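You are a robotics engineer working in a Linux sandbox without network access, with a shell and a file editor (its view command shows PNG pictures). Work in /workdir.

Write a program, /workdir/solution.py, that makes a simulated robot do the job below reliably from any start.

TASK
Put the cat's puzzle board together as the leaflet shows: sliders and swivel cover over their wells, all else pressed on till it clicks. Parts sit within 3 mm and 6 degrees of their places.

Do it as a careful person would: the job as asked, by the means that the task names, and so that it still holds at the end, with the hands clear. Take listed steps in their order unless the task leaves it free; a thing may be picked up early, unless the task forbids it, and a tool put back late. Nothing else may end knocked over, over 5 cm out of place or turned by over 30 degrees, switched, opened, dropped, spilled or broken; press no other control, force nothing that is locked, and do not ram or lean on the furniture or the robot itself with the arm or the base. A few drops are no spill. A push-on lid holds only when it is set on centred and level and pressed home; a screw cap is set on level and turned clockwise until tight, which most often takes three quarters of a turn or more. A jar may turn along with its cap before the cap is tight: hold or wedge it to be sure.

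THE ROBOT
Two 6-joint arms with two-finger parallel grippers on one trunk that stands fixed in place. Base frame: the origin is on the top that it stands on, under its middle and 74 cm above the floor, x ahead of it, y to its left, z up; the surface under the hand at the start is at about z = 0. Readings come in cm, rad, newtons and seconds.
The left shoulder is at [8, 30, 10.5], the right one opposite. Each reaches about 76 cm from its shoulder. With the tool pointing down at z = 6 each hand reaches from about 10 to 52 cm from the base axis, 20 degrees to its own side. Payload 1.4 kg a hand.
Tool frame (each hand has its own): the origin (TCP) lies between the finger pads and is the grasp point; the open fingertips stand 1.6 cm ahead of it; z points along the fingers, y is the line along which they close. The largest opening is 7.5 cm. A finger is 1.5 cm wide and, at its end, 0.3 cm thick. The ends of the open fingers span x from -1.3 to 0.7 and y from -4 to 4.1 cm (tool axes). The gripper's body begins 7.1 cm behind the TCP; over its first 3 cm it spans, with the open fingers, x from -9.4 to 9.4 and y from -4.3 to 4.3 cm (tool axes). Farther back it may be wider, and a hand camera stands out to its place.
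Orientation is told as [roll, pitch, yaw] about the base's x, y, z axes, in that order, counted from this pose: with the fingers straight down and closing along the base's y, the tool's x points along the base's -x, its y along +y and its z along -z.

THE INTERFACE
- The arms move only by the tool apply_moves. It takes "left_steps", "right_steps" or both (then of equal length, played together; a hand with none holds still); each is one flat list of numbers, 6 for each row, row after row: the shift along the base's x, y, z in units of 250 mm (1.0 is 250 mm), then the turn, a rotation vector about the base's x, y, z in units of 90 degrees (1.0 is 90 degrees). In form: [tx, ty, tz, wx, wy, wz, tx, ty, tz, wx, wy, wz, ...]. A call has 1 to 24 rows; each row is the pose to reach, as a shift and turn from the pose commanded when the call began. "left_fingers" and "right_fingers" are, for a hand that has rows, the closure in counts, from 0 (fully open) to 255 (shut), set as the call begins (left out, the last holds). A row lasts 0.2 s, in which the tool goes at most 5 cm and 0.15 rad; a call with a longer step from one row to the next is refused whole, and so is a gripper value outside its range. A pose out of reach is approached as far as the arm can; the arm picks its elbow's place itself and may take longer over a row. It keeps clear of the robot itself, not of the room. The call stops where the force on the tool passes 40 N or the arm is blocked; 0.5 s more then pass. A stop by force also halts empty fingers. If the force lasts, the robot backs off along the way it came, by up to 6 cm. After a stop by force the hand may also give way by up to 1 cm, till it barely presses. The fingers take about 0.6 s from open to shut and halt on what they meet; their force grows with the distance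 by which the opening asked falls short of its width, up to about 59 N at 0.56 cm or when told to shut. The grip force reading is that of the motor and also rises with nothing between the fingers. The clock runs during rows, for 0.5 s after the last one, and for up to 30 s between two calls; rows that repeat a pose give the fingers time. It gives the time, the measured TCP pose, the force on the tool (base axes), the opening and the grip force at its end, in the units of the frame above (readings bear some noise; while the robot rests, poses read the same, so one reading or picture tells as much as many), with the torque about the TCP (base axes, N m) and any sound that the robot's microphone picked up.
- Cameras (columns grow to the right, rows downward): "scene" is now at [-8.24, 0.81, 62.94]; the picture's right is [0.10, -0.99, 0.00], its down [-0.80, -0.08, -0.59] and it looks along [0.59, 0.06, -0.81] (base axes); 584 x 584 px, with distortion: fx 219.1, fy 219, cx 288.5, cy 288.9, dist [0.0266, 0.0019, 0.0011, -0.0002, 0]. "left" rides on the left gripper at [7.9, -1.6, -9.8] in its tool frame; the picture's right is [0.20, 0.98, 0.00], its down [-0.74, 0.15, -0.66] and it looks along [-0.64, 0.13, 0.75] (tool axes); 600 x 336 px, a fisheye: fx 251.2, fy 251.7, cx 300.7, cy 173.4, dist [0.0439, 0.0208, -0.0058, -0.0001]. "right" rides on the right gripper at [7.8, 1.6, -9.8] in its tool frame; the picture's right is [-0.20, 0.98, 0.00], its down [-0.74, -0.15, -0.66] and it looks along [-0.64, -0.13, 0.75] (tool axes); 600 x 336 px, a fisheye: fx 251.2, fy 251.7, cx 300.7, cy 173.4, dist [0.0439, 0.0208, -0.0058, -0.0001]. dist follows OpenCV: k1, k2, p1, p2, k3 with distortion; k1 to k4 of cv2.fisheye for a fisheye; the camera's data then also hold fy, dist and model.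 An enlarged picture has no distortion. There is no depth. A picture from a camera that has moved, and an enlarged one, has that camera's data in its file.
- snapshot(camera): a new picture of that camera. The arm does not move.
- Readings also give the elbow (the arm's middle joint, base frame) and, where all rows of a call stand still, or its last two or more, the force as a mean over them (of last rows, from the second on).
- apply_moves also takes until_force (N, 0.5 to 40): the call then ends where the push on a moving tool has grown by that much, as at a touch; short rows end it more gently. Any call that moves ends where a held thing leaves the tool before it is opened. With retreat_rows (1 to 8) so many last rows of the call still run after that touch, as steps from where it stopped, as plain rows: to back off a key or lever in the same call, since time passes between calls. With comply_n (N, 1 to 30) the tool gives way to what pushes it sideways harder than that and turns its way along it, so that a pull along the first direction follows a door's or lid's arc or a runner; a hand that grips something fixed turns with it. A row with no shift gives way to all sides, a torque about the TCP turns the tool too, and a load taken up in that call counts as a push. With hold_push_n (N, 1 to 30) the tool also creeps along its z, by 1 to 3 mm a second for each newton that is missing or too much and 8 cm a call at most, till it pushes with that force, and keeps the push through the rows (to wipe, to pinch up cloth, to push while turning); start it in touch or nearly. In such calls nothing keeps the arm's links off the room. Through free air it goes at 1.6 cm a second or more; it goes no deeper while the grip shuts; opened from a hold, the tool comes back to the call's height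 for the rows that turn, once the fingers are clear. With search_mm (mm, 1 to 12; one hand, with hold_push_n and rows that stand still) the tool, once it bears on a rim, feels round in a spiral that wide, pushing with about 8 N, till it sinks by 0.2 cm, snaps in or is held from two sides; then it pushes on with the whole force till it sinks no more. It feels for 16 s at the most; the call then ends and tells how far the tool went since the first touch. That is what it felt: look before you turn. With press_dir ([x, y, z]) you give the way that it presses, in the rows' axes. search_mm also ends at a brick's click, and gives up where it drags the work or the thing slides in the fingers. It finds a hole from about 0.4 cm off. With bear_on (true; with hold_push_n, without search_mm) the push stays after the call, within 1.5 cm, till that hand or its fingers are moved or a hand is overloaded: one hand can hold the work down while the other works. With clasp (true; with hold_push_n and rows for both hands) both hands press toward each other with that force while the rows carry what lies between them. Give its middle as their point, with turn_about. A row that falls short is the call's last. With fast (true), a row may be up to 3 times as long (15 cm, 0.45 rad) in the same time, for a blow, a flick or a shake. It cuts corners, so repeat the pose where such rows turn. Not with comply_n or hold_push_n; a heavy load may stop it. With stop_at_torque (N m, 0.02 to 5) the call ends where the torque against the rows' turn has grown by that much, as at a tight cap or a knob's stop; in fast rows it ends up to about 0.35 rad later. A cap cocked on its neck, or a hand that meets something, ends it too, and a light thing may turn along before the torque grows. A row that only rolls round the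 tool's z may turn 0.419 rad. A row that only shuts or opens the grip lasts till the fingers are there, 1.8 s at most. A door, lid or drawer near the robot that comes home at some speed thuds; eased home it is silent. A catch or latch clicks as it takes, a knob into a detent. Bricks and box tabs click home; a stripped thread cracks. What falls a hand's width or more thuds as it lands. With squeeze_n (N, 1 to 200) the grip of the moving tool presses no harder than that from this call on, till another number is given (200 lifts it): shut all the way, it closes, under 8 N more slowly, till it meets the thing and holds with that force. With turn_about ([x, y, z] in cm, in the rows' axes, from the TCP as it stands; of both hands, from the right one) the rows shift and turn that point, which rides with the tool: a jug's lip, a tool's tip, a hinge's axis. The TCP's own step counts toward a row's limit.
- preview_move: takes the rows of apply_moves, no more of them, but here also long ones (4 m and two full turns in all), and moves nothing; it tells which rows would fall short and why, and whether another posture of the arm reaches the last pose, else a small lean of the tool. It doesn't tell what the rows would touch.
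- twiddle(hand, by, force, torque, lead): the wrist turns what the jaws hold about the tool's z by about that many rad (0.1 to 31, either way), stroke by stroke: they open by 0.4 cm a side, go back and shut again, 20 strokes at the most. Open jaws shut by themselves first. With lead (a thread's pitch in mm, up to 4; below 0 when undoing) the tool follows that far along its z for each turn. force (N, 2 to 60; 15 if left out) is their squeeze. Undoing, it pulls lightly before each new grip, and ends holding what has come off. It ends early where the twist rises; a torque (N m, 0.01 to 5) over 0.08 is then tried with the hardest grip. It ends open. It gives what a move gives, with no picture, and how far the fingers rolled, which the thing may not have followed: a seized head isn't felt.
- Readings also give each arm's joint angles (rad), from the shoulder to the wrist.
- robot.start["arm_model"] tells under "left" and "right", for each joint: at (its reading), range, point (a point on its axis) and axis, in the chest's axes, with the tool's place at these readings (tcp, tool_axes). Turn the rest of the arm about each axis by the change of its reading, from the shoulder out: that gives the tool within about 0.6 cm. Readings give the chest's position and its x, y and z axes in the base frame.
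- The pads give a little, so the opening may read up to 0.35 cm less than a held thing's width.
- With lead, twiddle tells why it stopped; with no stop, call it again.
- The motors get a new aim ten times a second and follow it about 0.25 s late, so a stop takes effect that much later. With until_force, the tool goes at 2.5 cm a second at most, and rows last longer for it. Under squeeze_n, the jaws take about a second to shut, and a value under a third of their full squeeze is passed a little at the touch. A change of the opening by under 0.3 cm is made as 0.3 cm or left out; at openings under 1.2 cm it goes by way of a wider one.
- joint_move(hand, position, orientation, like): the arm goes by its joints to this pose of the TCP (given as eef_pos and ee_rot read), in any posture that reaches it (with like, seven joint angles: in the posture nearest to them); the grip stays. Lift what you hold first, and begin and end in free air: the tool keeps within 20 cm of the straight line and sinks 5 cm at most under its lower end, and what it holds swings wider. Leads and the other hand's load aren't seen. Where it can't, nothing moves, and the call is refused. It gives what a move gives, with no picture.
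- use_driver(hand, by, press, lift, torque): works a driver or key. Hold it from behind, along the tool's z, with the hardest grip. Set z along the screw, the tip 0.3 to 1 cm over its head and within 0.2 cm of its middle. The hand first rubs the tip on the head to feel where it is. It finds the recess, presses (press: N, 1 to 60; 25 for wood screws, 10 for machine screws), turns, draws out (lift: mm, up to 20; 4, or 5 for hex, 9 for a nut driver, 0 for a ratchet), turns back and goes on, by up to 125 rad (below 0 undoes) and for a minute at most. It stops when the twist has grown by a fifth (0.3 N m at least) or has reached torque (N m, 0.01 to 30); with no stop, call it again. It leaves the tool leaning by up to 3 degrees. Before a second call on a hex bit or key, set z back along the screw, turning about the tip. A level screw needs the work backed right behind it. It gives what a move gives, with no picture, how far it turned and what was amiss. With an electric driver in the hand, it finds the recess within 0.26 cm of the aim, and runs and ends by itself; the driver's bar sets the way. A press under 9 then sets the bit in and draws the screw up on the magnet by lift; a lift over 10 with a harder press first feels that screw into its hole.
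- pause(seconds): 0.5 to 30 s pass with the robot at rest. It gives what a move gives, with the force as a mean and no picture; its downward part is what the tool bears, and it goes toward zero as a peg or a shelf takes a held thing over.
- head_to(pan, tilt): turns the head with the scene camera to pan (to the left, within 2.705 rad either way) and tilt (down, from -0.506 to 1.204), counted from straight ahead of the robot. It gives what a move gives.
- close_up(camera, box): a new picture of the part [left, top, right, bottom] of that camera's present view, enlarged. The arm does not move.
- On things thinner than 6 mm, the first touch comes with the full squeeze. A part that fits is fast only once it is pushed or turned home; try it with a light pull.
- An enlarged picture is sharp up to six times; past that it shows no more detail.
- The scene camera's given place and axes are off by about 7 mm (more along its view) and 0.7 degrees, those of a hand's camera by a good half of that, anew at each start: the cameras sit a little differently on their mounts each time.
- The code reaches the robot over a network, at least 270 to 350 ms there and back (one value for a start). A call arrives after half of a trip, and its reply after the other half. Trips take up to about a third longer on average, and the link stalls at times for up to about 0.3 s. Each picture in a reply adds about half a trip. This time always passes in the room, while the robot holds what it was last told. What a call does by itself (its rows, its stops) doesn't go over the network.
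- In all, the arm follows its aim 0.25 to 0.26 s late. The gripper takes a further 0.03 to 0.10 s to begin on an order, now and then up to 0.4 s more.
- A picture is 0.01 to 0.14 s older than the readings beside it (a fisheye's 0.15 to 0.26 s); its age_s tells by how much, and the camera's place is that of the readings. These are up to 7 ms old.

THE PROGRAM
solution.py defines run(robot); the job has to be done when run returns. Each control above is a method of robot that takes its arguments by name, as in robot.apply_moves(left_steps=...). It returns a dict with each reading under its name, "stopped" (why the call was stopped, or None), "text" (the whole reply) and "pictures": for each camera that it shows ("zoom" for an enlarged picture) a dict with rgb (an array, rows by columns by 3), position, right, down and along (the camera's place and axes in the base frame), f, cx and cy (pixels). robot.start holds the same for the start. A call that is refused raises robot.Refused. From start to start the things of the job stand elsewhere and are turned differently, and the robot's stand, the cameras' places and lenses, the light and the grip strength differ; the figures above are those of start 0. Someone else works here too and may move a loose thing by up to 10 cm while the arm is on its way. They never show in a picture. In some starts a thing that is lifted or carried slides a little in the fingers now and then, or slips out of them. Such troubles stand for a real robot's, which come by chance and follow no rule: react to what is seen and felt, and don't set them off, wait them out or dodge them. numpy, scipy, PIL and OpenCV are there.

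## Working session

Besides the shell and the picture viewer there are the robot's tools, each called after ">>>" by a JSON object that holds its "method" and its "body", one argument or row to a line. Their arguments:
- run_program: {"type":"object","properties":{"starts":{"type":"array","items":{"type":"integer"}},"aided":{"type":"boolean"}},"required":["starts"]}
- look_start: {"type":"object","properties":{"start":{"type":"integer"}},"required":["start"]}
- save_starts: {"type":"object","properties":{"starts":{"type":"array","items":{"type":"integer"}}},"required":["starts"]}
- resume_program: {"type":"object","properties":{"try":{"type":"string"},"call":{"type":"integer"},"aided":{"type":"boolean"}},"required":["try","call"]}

Start 0 reads:
t: 0.0
left_eef_pos: [39.87, 29.79, 13.11]
left_ee_rot: [-0.004, -0.004, 0.002]
left_force: [0.1, -0.1, 0.3]
left_moment: [-0.01, 0.01, 0.01]
left_gripper_width: 7.5
left_grasp_force: 0.0
left_joint angles: [0.003, 0.435, 0.0, 1.269, 1.435, 1.567, 0.005]
left_elbow: [19.11, 29.99, 34.5]
right_eef_pos: [39.81, -29.78, 13.1]
right_ee_rot: [0.004, -0.002, -0.002]
right_force: [-0.8, 0.2, 0.5]
right_moment: [0.02, 0.01, 0.04]
right_gripper_width: 7.5
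right_grasp_force: 0.0
right_joint angles: [0.005, 0.435, 0.0, 1.271, 1.435, 1.567, 0.007]
right_elbow: [19.11, -29.9, 34.49]
chest position: [0.01, 0.0, 10.5]
chest axes: [[1.0, 0.0, 0.0], [0.0, 1.0, 0.0], [0.0, 0.0, 1.0]]
head pan, tilt: [0.105, 0.941]
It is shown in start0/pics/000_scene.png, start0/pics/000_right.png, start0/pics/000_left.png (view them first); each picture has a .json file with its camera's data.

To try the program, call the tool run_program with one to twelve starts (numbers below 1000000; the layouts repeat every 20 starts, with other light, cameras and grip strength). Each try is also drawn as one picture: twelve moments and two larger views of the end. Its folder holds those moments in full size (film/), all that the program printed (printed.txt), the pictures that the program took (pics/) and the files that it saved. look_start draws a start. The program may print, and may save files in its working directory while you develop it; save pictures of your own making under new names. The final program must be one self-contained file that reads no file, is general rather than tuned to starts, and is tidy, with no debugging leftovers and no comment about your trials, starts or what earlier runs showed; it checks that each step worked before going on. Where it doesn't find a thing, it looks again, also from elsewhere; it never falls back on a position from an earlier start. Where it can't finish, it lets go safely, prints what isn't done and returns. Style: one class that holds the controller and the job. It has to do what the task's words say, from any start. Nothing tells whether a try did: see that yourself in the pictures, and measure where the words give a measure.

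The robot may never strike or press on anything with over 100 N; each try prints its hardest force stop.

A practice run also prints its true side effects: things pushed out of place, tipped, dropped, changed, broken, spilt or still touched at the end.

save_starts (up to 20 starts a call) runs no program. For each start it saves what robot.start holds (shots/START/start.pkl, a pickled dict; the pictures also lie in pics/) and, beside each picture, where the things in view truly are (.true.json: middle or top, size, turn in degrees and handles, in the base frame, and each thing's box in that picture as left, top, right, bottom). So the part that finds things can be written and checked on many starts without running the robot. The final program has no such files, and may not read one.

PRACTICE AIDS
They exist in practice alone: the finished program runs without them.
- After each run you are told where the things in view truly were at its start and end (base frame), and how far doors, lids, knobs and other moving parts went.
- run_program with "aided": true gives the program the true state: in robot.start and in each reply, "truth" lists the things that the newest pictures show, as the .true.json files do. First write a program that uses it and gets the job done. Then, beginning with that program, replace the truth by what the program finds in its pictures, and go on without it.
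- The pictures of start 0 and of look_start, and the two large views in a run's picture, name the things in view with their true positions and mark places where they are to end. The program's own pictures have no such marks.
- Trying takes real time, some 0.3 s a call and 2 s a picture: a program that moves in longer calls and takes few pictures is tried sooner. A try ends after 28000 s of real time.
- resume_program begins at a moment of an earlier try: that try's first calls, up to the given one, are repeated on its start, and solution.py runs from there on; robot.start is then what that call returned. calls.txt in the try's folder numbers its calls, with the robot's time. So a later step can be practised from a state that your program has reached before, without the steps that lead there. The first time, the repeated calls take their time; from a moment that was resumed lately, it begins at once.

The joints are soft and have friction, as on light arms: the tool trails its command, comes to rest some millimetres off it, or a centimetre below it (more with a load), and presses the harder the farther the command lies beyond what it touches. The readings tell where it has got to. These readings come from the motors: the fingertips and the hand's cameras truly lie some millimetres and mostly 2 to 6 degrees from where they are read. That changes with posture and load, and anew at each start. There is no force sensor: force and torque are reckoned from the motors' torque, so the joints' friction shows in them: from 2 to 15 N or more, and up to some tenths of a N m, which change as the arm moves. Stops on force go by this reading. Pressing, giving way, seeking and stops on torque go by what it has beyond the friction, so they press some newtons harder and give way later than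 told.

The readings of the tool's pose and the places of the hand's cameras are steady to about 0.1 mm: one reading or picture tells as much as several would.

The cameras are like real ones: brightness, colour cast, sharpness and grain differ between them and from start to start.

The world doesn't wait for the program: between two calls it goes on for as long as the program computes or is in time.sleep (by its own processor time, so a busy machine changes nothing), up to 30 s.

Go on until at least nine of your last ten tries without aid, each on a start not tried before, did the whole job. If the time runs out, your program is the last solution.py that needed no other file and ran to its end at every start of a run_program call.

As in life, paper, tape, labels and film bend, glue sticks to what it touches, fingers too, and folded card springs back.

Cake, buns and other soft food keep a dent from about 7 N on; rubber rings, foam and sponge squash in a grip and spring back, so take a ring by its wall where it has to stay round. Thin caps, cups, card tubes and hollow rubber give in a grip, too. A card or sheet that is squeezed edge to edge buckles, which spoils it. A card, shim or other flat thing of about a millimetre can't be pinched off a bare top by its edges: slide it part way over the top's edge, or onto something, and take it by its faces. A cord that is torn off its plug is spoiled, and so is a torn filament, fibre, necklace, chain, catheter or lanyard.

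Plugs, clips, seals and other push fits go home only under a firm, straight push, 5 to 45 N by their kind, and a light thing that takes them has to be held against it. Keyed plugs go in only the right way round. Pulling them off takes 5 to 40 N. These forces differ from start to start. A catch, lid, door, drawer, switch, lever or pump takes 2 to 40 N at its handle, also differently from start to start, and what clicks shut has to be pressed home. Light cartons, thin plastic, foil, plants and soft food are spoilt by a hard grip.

```bash
cd /workdir; ls -laR . | head -50; cat start0/pics/*.json; nproc; free -g; python3 -c "import cv2, scipy, numpy; print(cv2.__version__, scipy.__version__, numpy.__version__)"
```

```text
.:
total 16
drwxr-xr-x  4 agent agent 4096 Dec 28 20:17 .
drwxr-xr-x 22 root  root  4096 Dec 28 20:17 ..
drwxr-xr-x  2 agent agent 4096 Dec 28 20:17 pics
drwxr-xr-x  3 agent agent 4096 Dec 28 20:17 start0

./pics:
total 8
drwxr-xr-x 2 agent agent 4096 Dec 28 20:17 .
drwxr-xr-x 4 agent agent 4096 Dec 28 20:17 ..

./start0:
total 12
drwxr-xr-x 3 agent agent 4096 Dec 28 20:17 .
drwxr-xr-x 4 agent agent 4096 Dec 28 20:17 ..
drwxr-xr-x 2 agent agent 4096 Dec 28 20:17 pics

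./start0/pics:
total 1116
drwxr-xr-x 2 agent agent   4096 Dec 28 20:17 .
drwxr-xr-x 3 agent agent   4096 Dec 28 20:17 ..
-rw-r--r-- 1 agent agent    272 Jan  1  1970 000_left.json
-rw-r--r-- 1 agent agent 326360 Jan  1  1970 000_left.png
-rw-r--r-- 1 agent agent    271 Jan  1  1970 000_right.json
-rw-r--r-- 1 agent agent 304358 Jan  1  1970 000_right.png
-rw-r--r-- 1 agent agent    270 Jan  1  1970 000_scene.json
-rw-r--r-- 1 agent agent 483996 Jan  1  1970 000_scene.png
{"position": [32.01, 28.21, 22.92], "right": [-0.2047, 0.9789, -0.0024], "down": [0.736, 0.1555, 0.6588], "along": [0.6453, 0.1332, -0.7522], "f": 251.2, "cx": 300.7, "cy": 173.4, "fy": 251.7, "dist": [0.0439, 0.0208, -0.0058, -0.0001], "model": "fisheye", "age_s": 0.185}{"position": [31.93, -28.22, 22.83], "right": [0.2046, 0.9788, 0.004], "down": [0.7378, -0.157, 0.6566], "along": [0.6433, -0.1314, -0.7543], "f": 251.2, "cx": 300.7, "cy": 173.4, "fy": 251.7, "dist": [0.0439, 0.0208, -0.0058, -0.0001], "model": "fisheye", "age_s": 0.19}{"position": [-8.24, 0.81, 62.94], "right": [0.1039, -0.9946, 0.0], "down": [-0.804, -0.084, -0.5887], "along": [0.5855, 0.0612, -0.8084], "f": 219.1, "cx": 288.5, "cy": 288.9, "fy": 219.0, "dist": [0.0266, 0.0019, 0.0011, -0.0002, 0], "model": "radial", "age_s": 0.128}2
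               total        used        free      shared  buff/cache   available
Mem:               3           0           3           0           0           3
Swap:              0           0           0
4.12.0 1.16.1 2.3.5
```

View /workdir/start0/pics/000_scene.png

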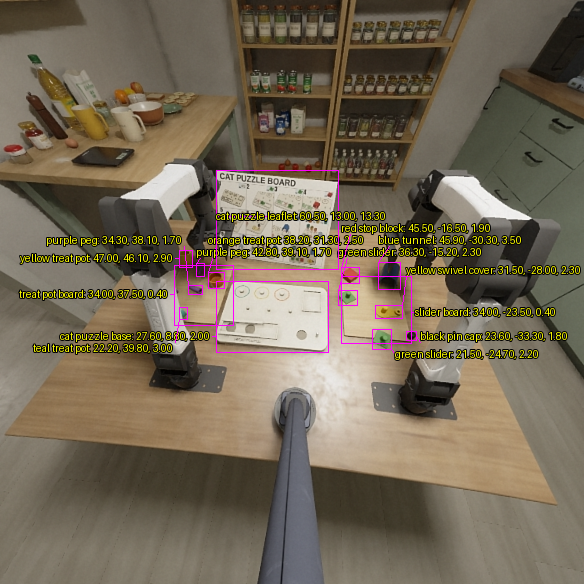

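View /workdir/start0/pics/000_right.png

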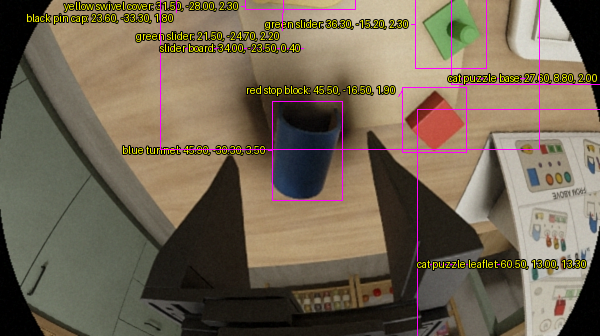

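View /workdir/start0/pics/000_left.png

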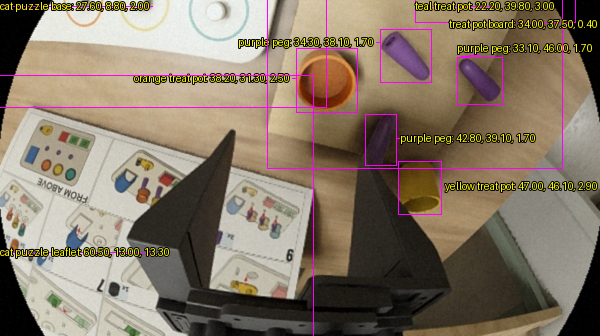

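>>> {"method": "save_starts", "body": {
  "starts": [0,1,2,3,4,5,6,7,8,9,10,11,12,13,14,15,16,17,18,19]
}}

```text
shots/0: start.pkl, pics/000_scene.true.json, pics/000_right.true.json, pics/000_left.true.json
shots/1: start.pkl, pics/000_scene.true.json, pics/000_right.true.json, pics/000_left.true.json
shots/2: start.pkl, pics/000_scene.true.json, pics/000_right.true.json, pics/000_left.true.json
shots/3: start.pkl, pics/000_scene.true.json, pics/000_right.true.json, pics/000_left.true.json
shots/4: start.pkl, pics/000_scene.true.json, pics/000_right.true.json, pics/000_left.true.json
shots/5: start.pkl, pics/000_scene.true.json, pics/000_right.true.json, pics/000_left.true.json
shots/6: start.pkl, pics/000_scene.true.json, pics/000_right.true.json, pics/000_left.true.json
shots/7: start.pkl, pics/000_scene.true.json, pics/000_right.true.json, pics/000_left.true.json
shots/8: start.pkl, pics/000_scene.true.json, pics/000_right.true.json, pics/000_left.true.json
shots/9: start.pkl, pics/000_scene.true.json, pics/000_right.true.json, pics/000_left.true.json
shots/10: start.pkl, pics/000_scene.true.json, pics/000_right.true.json, pics/000_left.true.json
shots/11: start.pkl, pics/000_scene.true.json, pics/000_right.true.json, pics/000_left.true.json
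shots/12: start.pkl, pics/000_scene.true.json, pics/000_right.true.json, pics/000_left.true.json
shots/13: start.pkl, pics/000_scene.true.json, pics/000_right.true.json, pics/000_left.true.json
shots/14: start.pkl, pics/000_scene.true.json, pics/000_right.true.json, pics/000_left.true.json
shots/15: start.pkl, pics/000_scene.true.json, pics/000_right.true.json, pics/000_left.true.json
shots/16: start.pkl, pics/000_scene.true.json, pics/000_right.true.json, pics/000_left.true.json
shots/17: start.pkl, pics/000_scene.true.json, pics/000_right.true.json, pics/000_left.true.json
shots/18: start.pkl, pics/000_scene.true.json, pics/000_right.true.json, pics/000_left.true.json
shots/19: start.pkl, pics/000_scene.true.json, pics/000_right.true.json, pics/000_left.true.json
```

```bash
cd /workdir; cat > solution.py <<'EOF'
import numpy as np, pickle
def run(robot):
    print(robot.start.keys())
    print(robot.start['text'])
    print(robot.start.get('truth'))
    print(robot.start['arm_model'])
    print([m for m in dir(robot) if not m.startswith('_')])
    for box in ([205,160,350,280],[210,165,285,225],[275,165,350,225],[210,215,285,275],[275,215,350,275],[205,260,340,370],[160,240,250,340],[330,250,430,355]):
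        r = robot.close_up(camera='scene', box=box)
        print(r['text'])
        print({k:(v.shape if k=='rgb' else v) for k,v in r['pictures']['zoom'].items()})
EOF
```

```text
(no output)
```

```bash
cd /workdir; cat solution.py; cat shots/0/pics/000_scene.true.json; ls shots/0 shots/0/pics
```

```text
import numpy as np, pickle
def run(robot):
    print(robot.start.keys())
    print(robot.start['text'])
    print(robot.start.get('truth'))
    print(robot.start['arm_model'])
    print([m for m in dir(robot) if not m.startswith('_')])
    for box in ([205,160,350,280],[210,165,285,225],[275,165,350,225],[210,215,285,275],[275,215,350,275],[205,260,340,370],[160,240,250,340],[330,250,430,355]):
        r = robot.close_up(camera='scene', box=box)
        print(r['text'])
        print({k:(v.shape if k=='rgb' else v) for k,v in r['pictures']['zoom'].items()})
{"time_s": 0.0, "things": [{"name": "cat puzzle base", "centre": [27.6, 8.8, 2.0], "size": [34.0, 23.0, 4.0], "yaw": -90.0, "tilt": 0, "foot_top_z": [0.0, 4.0], "box": [216, 281, 328, 352]}, {"name": "green slider", "centre": [36.3, -15.2, 2.3], "size": [4.4, 4.4, 3.0], "yaw": 124.0, "tilt": 0, "foot_top_z": [0.8, 3.8], "box": [338, 290, 357, 305]}, {"name": "green slider", "centre": [21.5, -24.7, 2.2], "size": [4.4, 4.4, 3.0], "yaw": -24.0, "tilt": 17, "foot_top_z": [0.0, 4.5], "box": [372, 329, 391, 349]}, {"name": "yellow swivel cover", "centre": [31.5, -28.0, 2.3], "size": [7.9, 4.5, 3.0], "yaw": -90.0, "tilt": 0, "foot_top_z": [0.8, 3.8], "box": [375, 305, 402, 318]}, {"name": "teal treat pot", "centre": [22.2, 39.8, 3.0], "size": [4.6, 4.8, 6.0], "yaw": -148.0, "tilt": 91, "foot_top_z": [0.6, 5.4], "box": [179, 307, 187, 319]}, {"name": "yellow treat pot", "centre": [47.0, 46.1, 2.9], "size": [4.6, 4.8, 4.7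], "yaw": -52.0, "tilt": 20, "foot_top_z": [-0.4, 6.3], "box": [179, 250, 192, 267]}, {"name": "orange treat pot", "centre": [38.2, 31.3, 2.5], "size": [4.6, 4.8, 3.4], "yaw": 75.0, "tilt": 0, "foot_top_z": [0.8, 4.2], "box": [208, 272, 224, 288]}, {"name": "purple peg", "centre": [33.1, 46.0, 1.7], "size": [2.1, 2.1, 5.2], "yaw": -34.0, "tilt": 94, "foot_top_z": [0.3, 3.2]}, {"name": "purple peg", "centre": [42.8, 39.1, 1.7], "size": [2.1, 2.1, 5.2], "yaw": -94.0, "tilt": 94, "foot_top_z": [0.1, 3.3], "box": [196, 263, 204, 276]}, {"name": "purple peg", "centre": [34.3, 38.1, 1.7], "size": [2.1, 2.1, 5.2], "yaw": -12.0, "tilt": 94, "foot_top_z": [0.1, 3.3], "box": [188, 285, 202, 294]}, {"name": "red stop block", "centre": [45.5, -16.5, 1.9], "size": [4.4, 4.4, 2.2], "yaw": -136.0, "tilt": 0, "foot_top_z": [0.8, 3.0], "box": [341, 267, 359, 283]}, {"name": "blue tunnel", "centre": [45.9, -30.3, 3.5], "size": [5.6, 7.5, 5.4], "yaw": 71.0, "tilt": 0, "foot_top_z": [0.8, 6.2], "box": [378, 262, 400, 289]}, {"name": "black pin cap", "centre": [23.6, -33.3, 1.8], "size": [2.1, 2.1, 2.0], "yaw": -69.0, "tilt": 0, "foot_top_z": [0.8, 2.8], "box": [406, 331, 416, 340]}, {"name": "slider board", "centre": [34.0, -23.5, 0.4], "size": [20.0, 24.0, 0.8], "yaw": -90.0, "tilt": 0, "foot_top_z": [0.0, 0.8], "box": [341, 276, 411, 343]}, {"name": "treat pot board", "centre": [34.0, 37.5, 0.4], "size": [20.0, 24.0, 0.8], "yaw": -90.0, "tilt": 0, "foot_top_z": [0.0, 0.8], "box": [174, 265, 233, 325]}, {"name": "cat puzzle leaflet", "centre": [60.5, 13.0, 13.3], "size": [42.0, 19.3, 26.5], "yaw": -95.0, "tilt": 0, "foot_top_z": [0.0, 26.5], "box": [216, 170, 338, 269]}]}shots/0:
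pics
start.pkl

shots/0/pics:
000_left.json
000_left.png
000_left.true.json
000_right.json
000_right.png
000_right.true.json
000_scene.json
000_scene.png
000_scene.true.json
```

>>> {"method": "run_program", "body": {
  "starts": [0],
  "aided": true
}}

```text
start 0: the program ran to its end; ended at 4 s after 8 calls; force stops 0; side effects: none; picture: runs/002_start0/film.png
truly, at the start (base frame, cm): cat puzzle base middle [27.6, 8.8, 2.0], turned -90.0 degrees; green slider middle [36.3, -15.2, 2.3], turned 124.0 degrees; green slider middle [21.5, -24.7, 2.2], turned -24.0 degrees; yellow swivel cover middle [31.5, -28.0, 2.3], turned -90.0 degrees; teal treat pot middle [22.2, 39.8, 3.0], turned -148.0 degrees; yellow treat pot middle [47.0, 46.1, 2.9], turned -52.0 degrees; orange treat pot middle [38.2, 31.3, 2.5], turned 75.0 degrees; purple peg middle [33.1, 46.0, 1.7], turned -34.0 degrees; purple peg middle [42.8, 39.1, 1.7], turned -94.0 degrees; purple peg middle [34.3, 38.1, 1.7], turned -12.0 degrees; red stop block middle [45.5, -16.5, 1.9], turned -136.0 degrees; blue tunnel middle [45.9, -30.3, 3.5], turned 71.0 degrees; black pin cap middle [23.6, -33.3, 1.8], turned -69.0 degrees; slider board middle [34.0, -23.5, 0.4], turned -90.0 degrees; treat pot board middle [34.0, 37.5, 0.4], turned -90.0 degrees; cat puzzle leaflet middle [60.5, 13.0, 13.3], turned -95.0 degrees
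truly, at the end (base frame, cm): cat puzzle base middle [27.6, 8.8, 2.0], turned -90.0 degrees; green slider middle [36.3, -15.2, 2.3], turned 124.0 degrees; green slider middle [21.5, -24.7, 2.2], turned -24.0 degrees; yellow swivel cover middle [31.5, -28.0, 2.3], turned -90.0 degrees; teal treat pot middle [22.2, 39.8, 3.0], turned -148.0 degrees; yellow treat pot middle [47.0, 46.1, 2.9], turned -52.0 degrees; orange treat pot middle [38.2, 31.3, 2.5], turned 75.0 degrees; purple peg middle [33.1, 46.0, 1.7], turned -34.0 degrees; purple peg middle [42.8, 39.1, 1.7], turned -94.0 degrees; purple peg middle [34.3, 38.1, 1.7], turned -12.0 degrees; red stop block middle [45.5, -16.5, 1.9], turned -136.0 degrees; blue tunnel middle [45.9, -30.3, 3.5], turned 71.0 degrees; black pin cap middle [23.6, -33.3, 1.8], turned -69.0 degrees; slider board middle [34.0, -23.5, 0.4], turned -90.0 degrees; treat pot board middle [34.0, 37.5, 0.4], turned -90.0 degrees; cat puzzle leaflet middle [60.5, 13.0, 13.3], turned -95.0 degrees
es': [[-1.0, 0.002, -0.0011], [0.002, 1.0, 0.0027], [0.0011, 0.0027, -1.0]]}}
['Refused', 'start']
4.04 times; it has an f, cx and cy of its own
{'position': array([-8.24,  0.81, 62.94]), 'right': array([ 0.1039, -0.9946,  0.    ]), 'down': array([-0.804 , -0.084 , -0.5887]), 'along': array([ 0.5855,  0.0612, -0.8084]), 'f': 885.0, 'cx': 336.0, 'cy': 568.5, 'age_s': 0.128, 'rgb': (584, 584, 3)}
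7.83 times; it has an f, cx and cy of its own
{'position': array([-8.24,  0.81, 62.94]), 'right': array([ 0.1039, -0.9946,  0.    ]), 'down': array([-0.804 , -0.084 , -0.5887]), 'along': array([ 0.5855,  0.0612, -0.8084]), 'f': 1714.5, 'cx': 610.8, 'cy': 1022.7, 'age_s': 0.109, 'rgb': (584, 584, 3)}
7.81 times; it has an f, cx and cy of its own
{'position': array([-8.24,  0.81, 62.94]), 'right': array([ 0.1039, -0.9946,  0.    ]), 'down': array([-0.804 , -0.084 , -0.5887]), 'along': array([ 0.5855,  0.0612, -0.8084]), 'f': 1711.0, 'cx': 105.2, 'cy': 1021.4, 'age_s': 0.113, 'rgb': (584, 584, 3)}
7.82 times; it has an f, cx and cy of its own
{'position': array([-8.24,  0.81, 62.94]), 'right': array([ 0.1039, -0.9946,  0.    ]), 'down': array([-0.804 , -0.084 , -0.5887]), 'along': array([ 0.5855,  0.0612, -0.8084]), 'f': 1712.8, 'cx': 611.3, 'cy': 634.5, 'age_s': 0.127, 'rgb': (584, 584, 3)}
7.80 times; it has an f, cx and cy of its own
{'position': array([-8.24,  0.81, 62.94]), 'right': array([ 0.1039, -0.9946,  0.    ]), 'down': array([-0.804 , -0.084 , -0.5887]), 'along': array([ 0.5855,  0.0612, -0.8084]), 'f': 1709.2, 'cx': 105.1, 'cy': 633.8, 'age_s': 0.107, 'rgb': (584, 584, 3)}
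4.34 times; it has an f, cx and cy of its own
{'position': array([-8.24,  0.81, 62.94]), 'right': array([ 0.1039, -0.9946,  0.    ]), 'down': array([-0.804 , -0.084 , -0.5887]), 'along': array([ 0.5855,  0.0612, -0.8084]), 'f': 950.7, 'cx': 360.6, 'cy': 179.6, 'age_s': 0.121, 'rgb': (584, 584, 3)}
5.85 times; it has an f, cx and cy of its own
{'position': array([-8.24,  0.81, 62.94]), 'right': array([ 0.1039, -0.9946,  0.    ]), 'down': array([-0.804 , -0.084 , -0.5887]), 'along': array([ 0.5855,  0.0612, -0.8084]), 'f': 1280.9, 'cx': 776.0, 'cy': 285.7, 'age_s': 0.101, 'rgb': (584, 584, 3)}
5.58 times; it has an f, cx and cy of its own
{'position': array([-8.24,  0.81, 62.94]), 'right': array([ 0.1039, -0.9946,  0.    ]), 'down': array([-0.804 , -0.084 , -0.5887]), 'along': array([ 0.5855,  0.0612, -0.8084]), 'f': 1221.7, 'cx': -213.6, 'cy': 216.9, 'age_s': 0.115, 'rgb': (584, 584, 3)}
```

```bash
cd /workdir; ls -R runs | head -60; head -c 7000 runs/002_start0/printed.txt; cat runs/002_start0/calls.txt
```

```text
runs:
002_start0

runs/002_start0:
calls.txt
film
film.png
pics
printed.txt
solution.py

runs/002_start0/film:
00_0s.png
01_0s.png
02_0s.png
03_0s.png
04_0s.png
05_0s.png
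06_4s.png
07_4s.png
08_4s.png
09_4s.png
10_4s.png
11_4s.png

runs/002_start0/pics:
000_left.json
000_left.png
000_right.json
000_right.png
000_scene.json
000_scene.png
001_zoom.json
001_zoom.png
002_zoom.json
002_zoom.png
003_zoom.json
003_zoom.png
004_zoom.json
004_zoom.png
005_zoom.json
005_zoom.png
006_zoom.json
006_zoom.png
007_zoom.json
007_zoom.png
008_zoom.json
008_zoom.png
dict_keys(['stopped', 'text', 't', 'left_eef_pos', 'left_ee_rot', 'left_force', 'left_moment', 'left_gripper_width', 'left_grasp_force', 'left_joint angles', 'left_elbow', 'right_eef_pos', 'right_ee_rot', 'right_force', 'right_moment', 'right_gripper_width', 'right_grasp_force', 'right_joint angles', 'right_elbow', 'chest position', 'chest axes', 'head pan, tilt', 'truth', 'pictures', 'arm_model'])
t: 0.0
left_eef_pos: [39.87, 29.79, 13.11]
left_ee_rot: [-0.004, -0.004, 0.002]
left_force: [0.1, -0.1, 0.3]
left_moment: [-0.01, 0.01, 0.01]
left_gripper_width: 7.5
left_grasp_force: 0.0
left_joint angles: [0.003, 0.435, 0.0, 1.269, 1.435, 1.567, 0.005]
left_elbow: [19.11, 29.99, 34.5]
right_eef_pos: [39.81, -29.78, 13.1]
right_ee_rot: [0.004, -0.002, -0.002]
right_force: [-0.8, 0.2, 0.5]
right_moment: [0.02, 0.01, 0.04]
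right_gripper_width: 7.5
right_grasp_force: 0.0
right_joint angles: [0.005, 0.435, 0.0, 1.271, 1.435, 1.567, 0.007]
right_elbow: [19.11, -29.9, 34.49]
chest position: [0.01, 0.0, 10.5]
chest axes: [[1.0, 0.0, 0.0], [0.0, 1.0, 0.0], [0.0, 0.0, 1.0]]
head pan, tilt: [0.105, 0.941]
[{'name': 'cat puzzle base', 'centre': [27.6, 8.8, 2.0], 'size': [34.0, 23.0, 4.0], 'yaw': -90.0, 'tilt': 0, 'foot_top_z': [0.0, 4.0]}, {'name': 'green slider', 'centre': [36.3, -15.2, 2.3], 'size': [4.4, 4.4, 3.0], 'yaw': 124.0, 'tilt': 0, 'foot_top_z': [0.8, 3.8]}, {'name': 'green slider', 'centre': [21.5, -24.7, 2.2], 'size': [4.4, 4.4, 3.0], 'yaw': -24.0, 'tilt': 17, 'foot_top_z': [0.0, 4.5]}, {'name': 'yellow swivel cover', 'centre': [31.5, -28.0, 2.3], 'size': [7.9, 4.5, 3.0], 'yaw': -90.0, 'tilt': 0, 'foot_top_z': [0.8, 3.8]}, {'name': 'teal treat pot', 'centre': [22.2, 39.8, 3.0], 'size': [4.6, 4.8, 6.0], 'yaw': -148.0, 'tilt': 91, 'foot_top_z': [0.6, 5.4]}, {'name': 'yellow treat pot', 'centre': [47.0, 46.1, 2.9], 'size': [4.6, 4.8, 4.7], 'yaw': -52.0, 'tilt': 20, 'foot_top_z': [-0.4, 6.3]}, {'name': 'orange treat pot', 'centre': [38.2, 31.3, 2.5], 'size': [4.6, 4.8, 3.4], 'yaw': 75.0, 'tilt': 0, 'foot_top_z': [0.8, 4.2]}, {'name': 'purple peg', 'centre': [33.1, 46.0, 1.7], 'size': [2.1, 2.1, 5.2], 'yaw': -34.0, 'tilt': 94, 'foot_top_z': [0.3, 3.2]}, {'name': 'purple peg', 'centre': [42.8, 39.1, 1.7], 'size': [2.1, 2.1, 5.2], 'yaw': -94.0, 'tilt': 94, 'foot_top_z': [0.1, 3.3]}, {'name': 'purple peg', 'centre': [34.3, 38.1, 1.7], 'size': [2.1, 2.1, 5.2], 'yaw': -12.0, 'tilt': 94, 'foot_top_z': [0.1, 3.3]}, {'name': 'red stop block', 'centre': [45.5, -16.5, 1.9], 'size': [4.4, 4.4, 2.2], 'yaw': -136.0, 'tilt': 0, 'foot_top_z': [0.8, 3.0]}, {'name': 'blue tunnel', 'centre': [45.9, -30.3, 3.5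], 'size': [5.6, 7.5, 5.4], 'yaw': 71.0, 'tilt': 0, 'foot_top_z': [0.8, 6.2]}, {'name': 'black pin cap', 'centre': [23.6, -33.3, 1.8], 'size': [2.1, 2.1, 2.0], 'yaw': -69.0, 'tilt': 0, 'foot_top_z': [0.8, 2.8]}, {'name': 'slider board', 'centre': [34.0, -23.5, 0.4], 'size': [20.0, 24.0, 0.8], 'yaw': -90.0, 'tilt': 0, 'foot_top_z': [0.0, 0.8]}, {'name': 'treat pot board', 'centre': [34.0, 37.5, 0.4], 'size': [20.0, 24.0, 0.8], 'yaw': -90.0, 'tilt': 0, 'foot_top_z': [0.0, 0.8]}, {'name': 'cat puzzle leaflet', 'centre': [60.5, 13.0, 13.3], 'size': [42.0, 19.3, 26.5], 'yaw': -95.0, 'tilt': 0, 'foot_top_z': [0.0, 26.5]}]
{'left': {'at': [0.00367, 0.43424, 0.0, 1.26938, 1.43466, 1.56765, 0.00524], 'range': [[-2.58309, 3.01942], [-1.53589, 2.05949], [0.0, 0.0], [0.03491, 3.05433], [-1.53589, 1.53589], [0.03491, 3.10669], [-2.05949, 2.05949]], 'point': [[6.0, 30.0, -4.09], [8.0, 29.99, 0.0], [8.0, 29.99, 0.0], [19.11, 29.95, 23.95], [44.19, 29.86, 26.66], [48.16, 29.85, 19.27], [44.22, 29.85, 15.73]], 'axis': [[0.0, 0.0, -1.0], [0.0036, 1.0, 0.0], [0.0, 0.0, 0.0], [0.0036, 1.0, 0.0], [0.0036, 1.0, 0.0], [1.0, -0.0036, 0.0034], [-0.0034, 0.0032, 1.0]], 'slides': [False, False, False, False, False, False, False], 'tcp': [39.87, 29.8, 2.61], 'tool_axes': [[-1.0, -0.0017, -0.0034], [-0.0016, 1.0, -0.0032], [0.0034, -0.0032, -1.0]]}, 'right': {'at': [0.00454, 0.43424, 0.0, 1.27095, 1.43553, 1.568, 0.00646], 'range': [[-2.58309, 3.01942], [-1.53589, 2.05949], [0.0, 0.0], [0.03491, 3.05433], [-1.53589, 1.53589], [0.03491, 3.10669], [-2.05949, 2.05949]], 'point': [[6.0, -30.0, -4.09], [8.0, -29.99, 0.0], [8.0, -29.99, 0.0], [19.11, -29.94, 23.95], [44.19, -29.83, 26.62], [48.15, -29.81, 19.22], [44.2, -29.82, 15.69]], 'axis': [[0.0, 0.0, 1.0], [-0.0045, 1.0, 0.0], [0.0, 0.0, 0.0], [-0.0045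, 1.0, 0.0], [-0.0045, 1.0, 0.0], [-1.0, -0.0045, -0.0011], [0.0011, 0.0027, -1.0]], 'slides': [False, False, False, False, False, False, False], 'tcp': [39.81, -29.77, 2.59], 'tool_axes': [[-1.0, 0.002, -0.0011], [0.002, 1.0, 0.0027], [0.0011, 0.0027, -1.0]]}}
['Refused', 'start']
4.04 times; it has an f, cx and cy of its own
{'position': array([-8.24,  0.81, 62.94]), 'right': array([ 0.1039, -0.9946,  0.    ]), 'down': array([-0.804 , -0.084 , -0.5887]), 'along': array([ 0.5855,  0.0612, -0.8084]), 'f': 885.0, 'cx': 336.0, 'cy': 568.5, 'age_s': 0.128, 'rgb': (584, 584, 3)}
7.83 times; it has an f, cx and cy of its own
{'position': array([-8.24,  0.81, 62.94]), 'right': array([ 0.1039, -0.9946,  0.    ]), 'down': array([-0.804 , -0.084 , -0.5887]), 'along': array([ 0.5855,  0.0612, -0.8084]), 'f': 1714.5, 'cx': 610.8, 'cy': 1022.7, 'age_s': 0.109, 'rgb': (584, 584, 3)}
7.81 times; it has an f, cx and cy of its own
{'position': array([-8.24,  0.81, 62.94]), 'right': array([ 0.1039, -0.9946,  0.    ]), 'down': array([-0.804 , -0.084 , -0.5887]), 'along': array([ 0.5855,  0.0612, -0.8084]), 'f': 1711.0, 'cx': 105.2, 'cy': 1021.4, 'age_s': 0.113, 'rgb': (584, 584, 3)}
7.82 times; it has an f, cx and cy of its own
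{'position': array([-8.24,  0.81, 62.94]), 'right': array([ 0.1039, -0.9946,  0.    ]), 'down': array([-0.804 , -0.084 , -0.5887]), 'along': array([ 0.5855,  0.0612, -0.8084]), 'f': 1712.8, 'cx': 611.3, 'cy': 634.5, 'age_s': 0.127, 'rgb': (584, 584, 3)}
7.80 times; it has an f, cx and cy of its own
{'position': array([-8.24,  0.81, 62.94]), 'right': array([ 0.1039, -0.9946,  0.    ]), 'down': array([-0.804 , -0.084 , -0.5887]), 'along': array([ 0.5855,  0.0612, -0.8084]), 'f': 1709.2, 'cx': 105.1, 'cy': 633.8, 'age_s': 0.107, 'rgb': (584, 584, 3)}
4.34 times; it has an f, cx and cy of its own
{'position': array([-8.24,  0.81, 62.94]), 'right': array([ 0.1039, -0.9946,  0.    ]), 'down': array([-0.804 , -0.084 , -0.5887]), 'along': array([ 0.5855,  0.0612, -0.8084]), 'f': 950.7, 'cx': 360.6, 'cy': 179.6, 'age_s': 0.121, 'rgb': (584, 584, 3)}
5.85 times; it has an f, cx and cy of its own
{'position': array([-8.24,  0.81, 62.94]), 'right': array([ 0.1039, -0.9946,  0.    ]), 'down': array([-0.804 , -0.084 , -0.5887]), 'along': array([ 0.5855,  0.0612, -0.8084]), 'f': 1280.9, 'cx': 776.0, 'cy': 285.7, 'age_s': 0.101, 'rgb': (584, 584, 3)}
5.58 times; it has an f, cx and cy of its own
{'position': array([-8.24,  0.81, 62.94]), 'right': array([ 0.1039, -0.9946,  0.    ]), 'down': array([-0.804 , -0.084 , -0.5887]), 'alon1 0.2 s close_up
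2 0.7 s close_up
3 1.1 s close_up
4 1.6 s close_up
5 2.1 s close_up
6 2.6 s close_up
7 3.1 s close_up
8 3.5 s close_up
```

View /workdir/runs/002_start0/film.png

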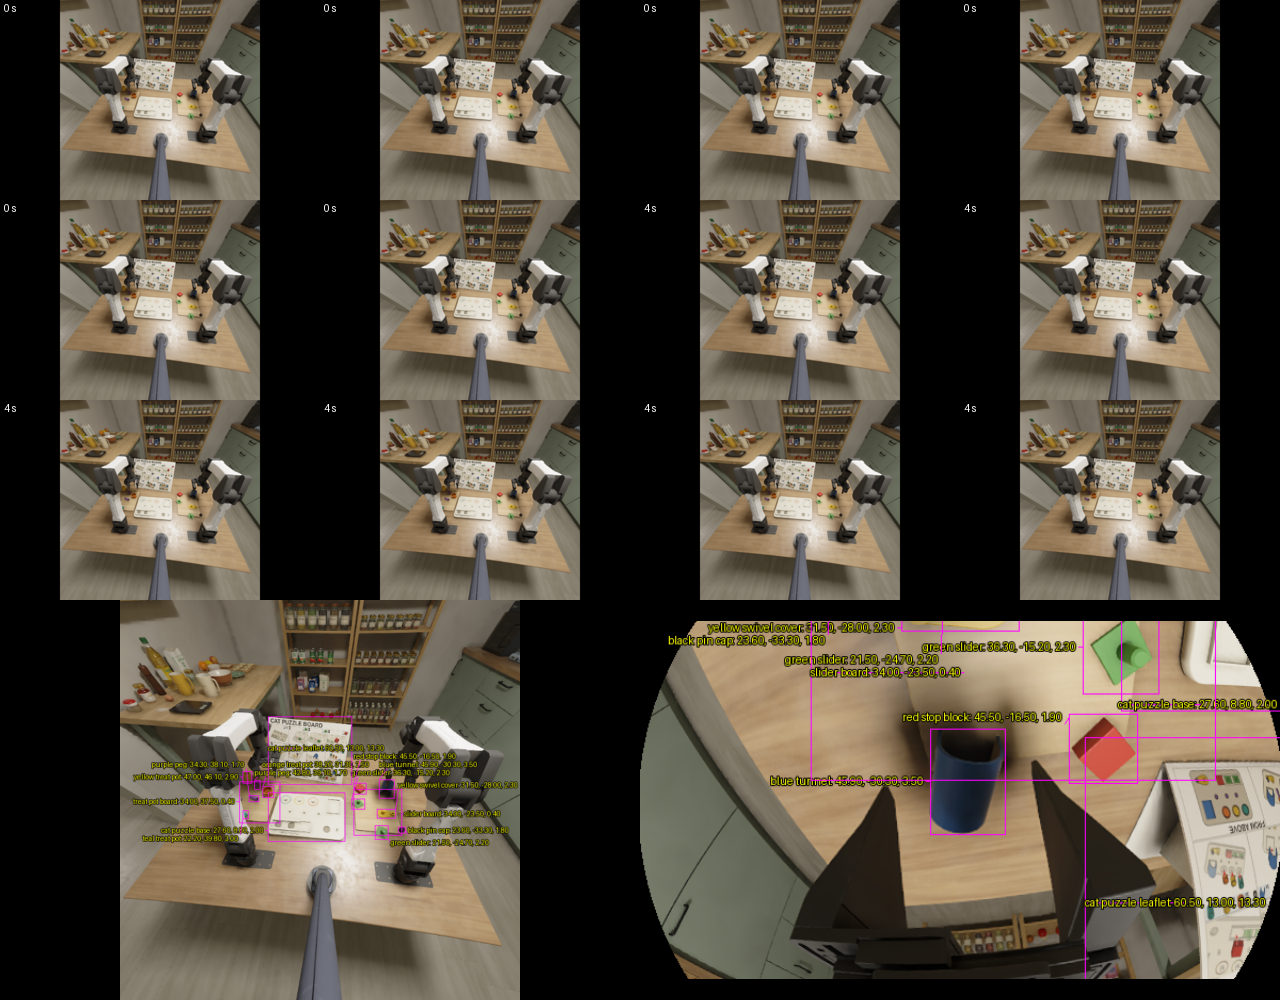

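View /workdir/runs/002_start0/pics/001_zoom.png

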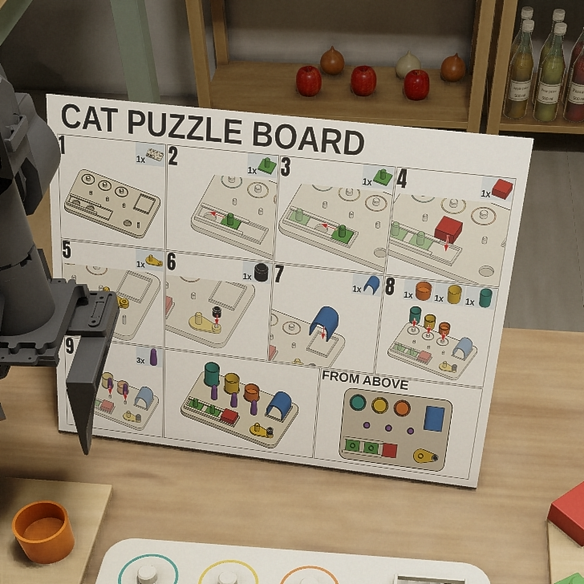

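```bash
cd /workdir; mkdir -p v; cat > mont.py <<'EOF'
import sys, cv2, numpy as np
def mont(files, out, cols=2, scale=1.0):
    ims=[cv2.imread(f) if isinstance(f,str) else f for f in files]
    ims=[cv2.resize(i,None,fx=scale,fy=scale,interpolation=cv2.INTER_CUBIC if scale>1 else cv2.INTER_AREA) if scale!=1 else i for i in ims]
    h=max(i.shape[0] for i in ims); w=max(i.shape[1] for i in ims)
    rows=(len(ims)+cols-1)//cols
    M=np.zeros((rows*h,cols*w,3),np.uint8)
    for k,i in enumerate(ims):
        M[(k//cols)*h:(k//cols)*h+i.shape[0],(k%cols)*w:(k%cols)*w+i.shape[1]]=i
    cv2.imwrite(out,M)
if __name__=='__main__':
    mont(sys.argv[4:],sys.argv[1],int(sys.argv[2]),float(sys.argv[3]))
EOF
P=runs/002_start0/pics; python3 mont.py v/a.png 2 1 $P/002_zoom.png $P/003_zoom.png $P/004_zoom.png $P/005_zoom.png;  python3 mont.py v/b.png 3 1 $P/007_zoom.png $P/006_zoom.png $P/008_zoom.png
```

```text
(no output)
```

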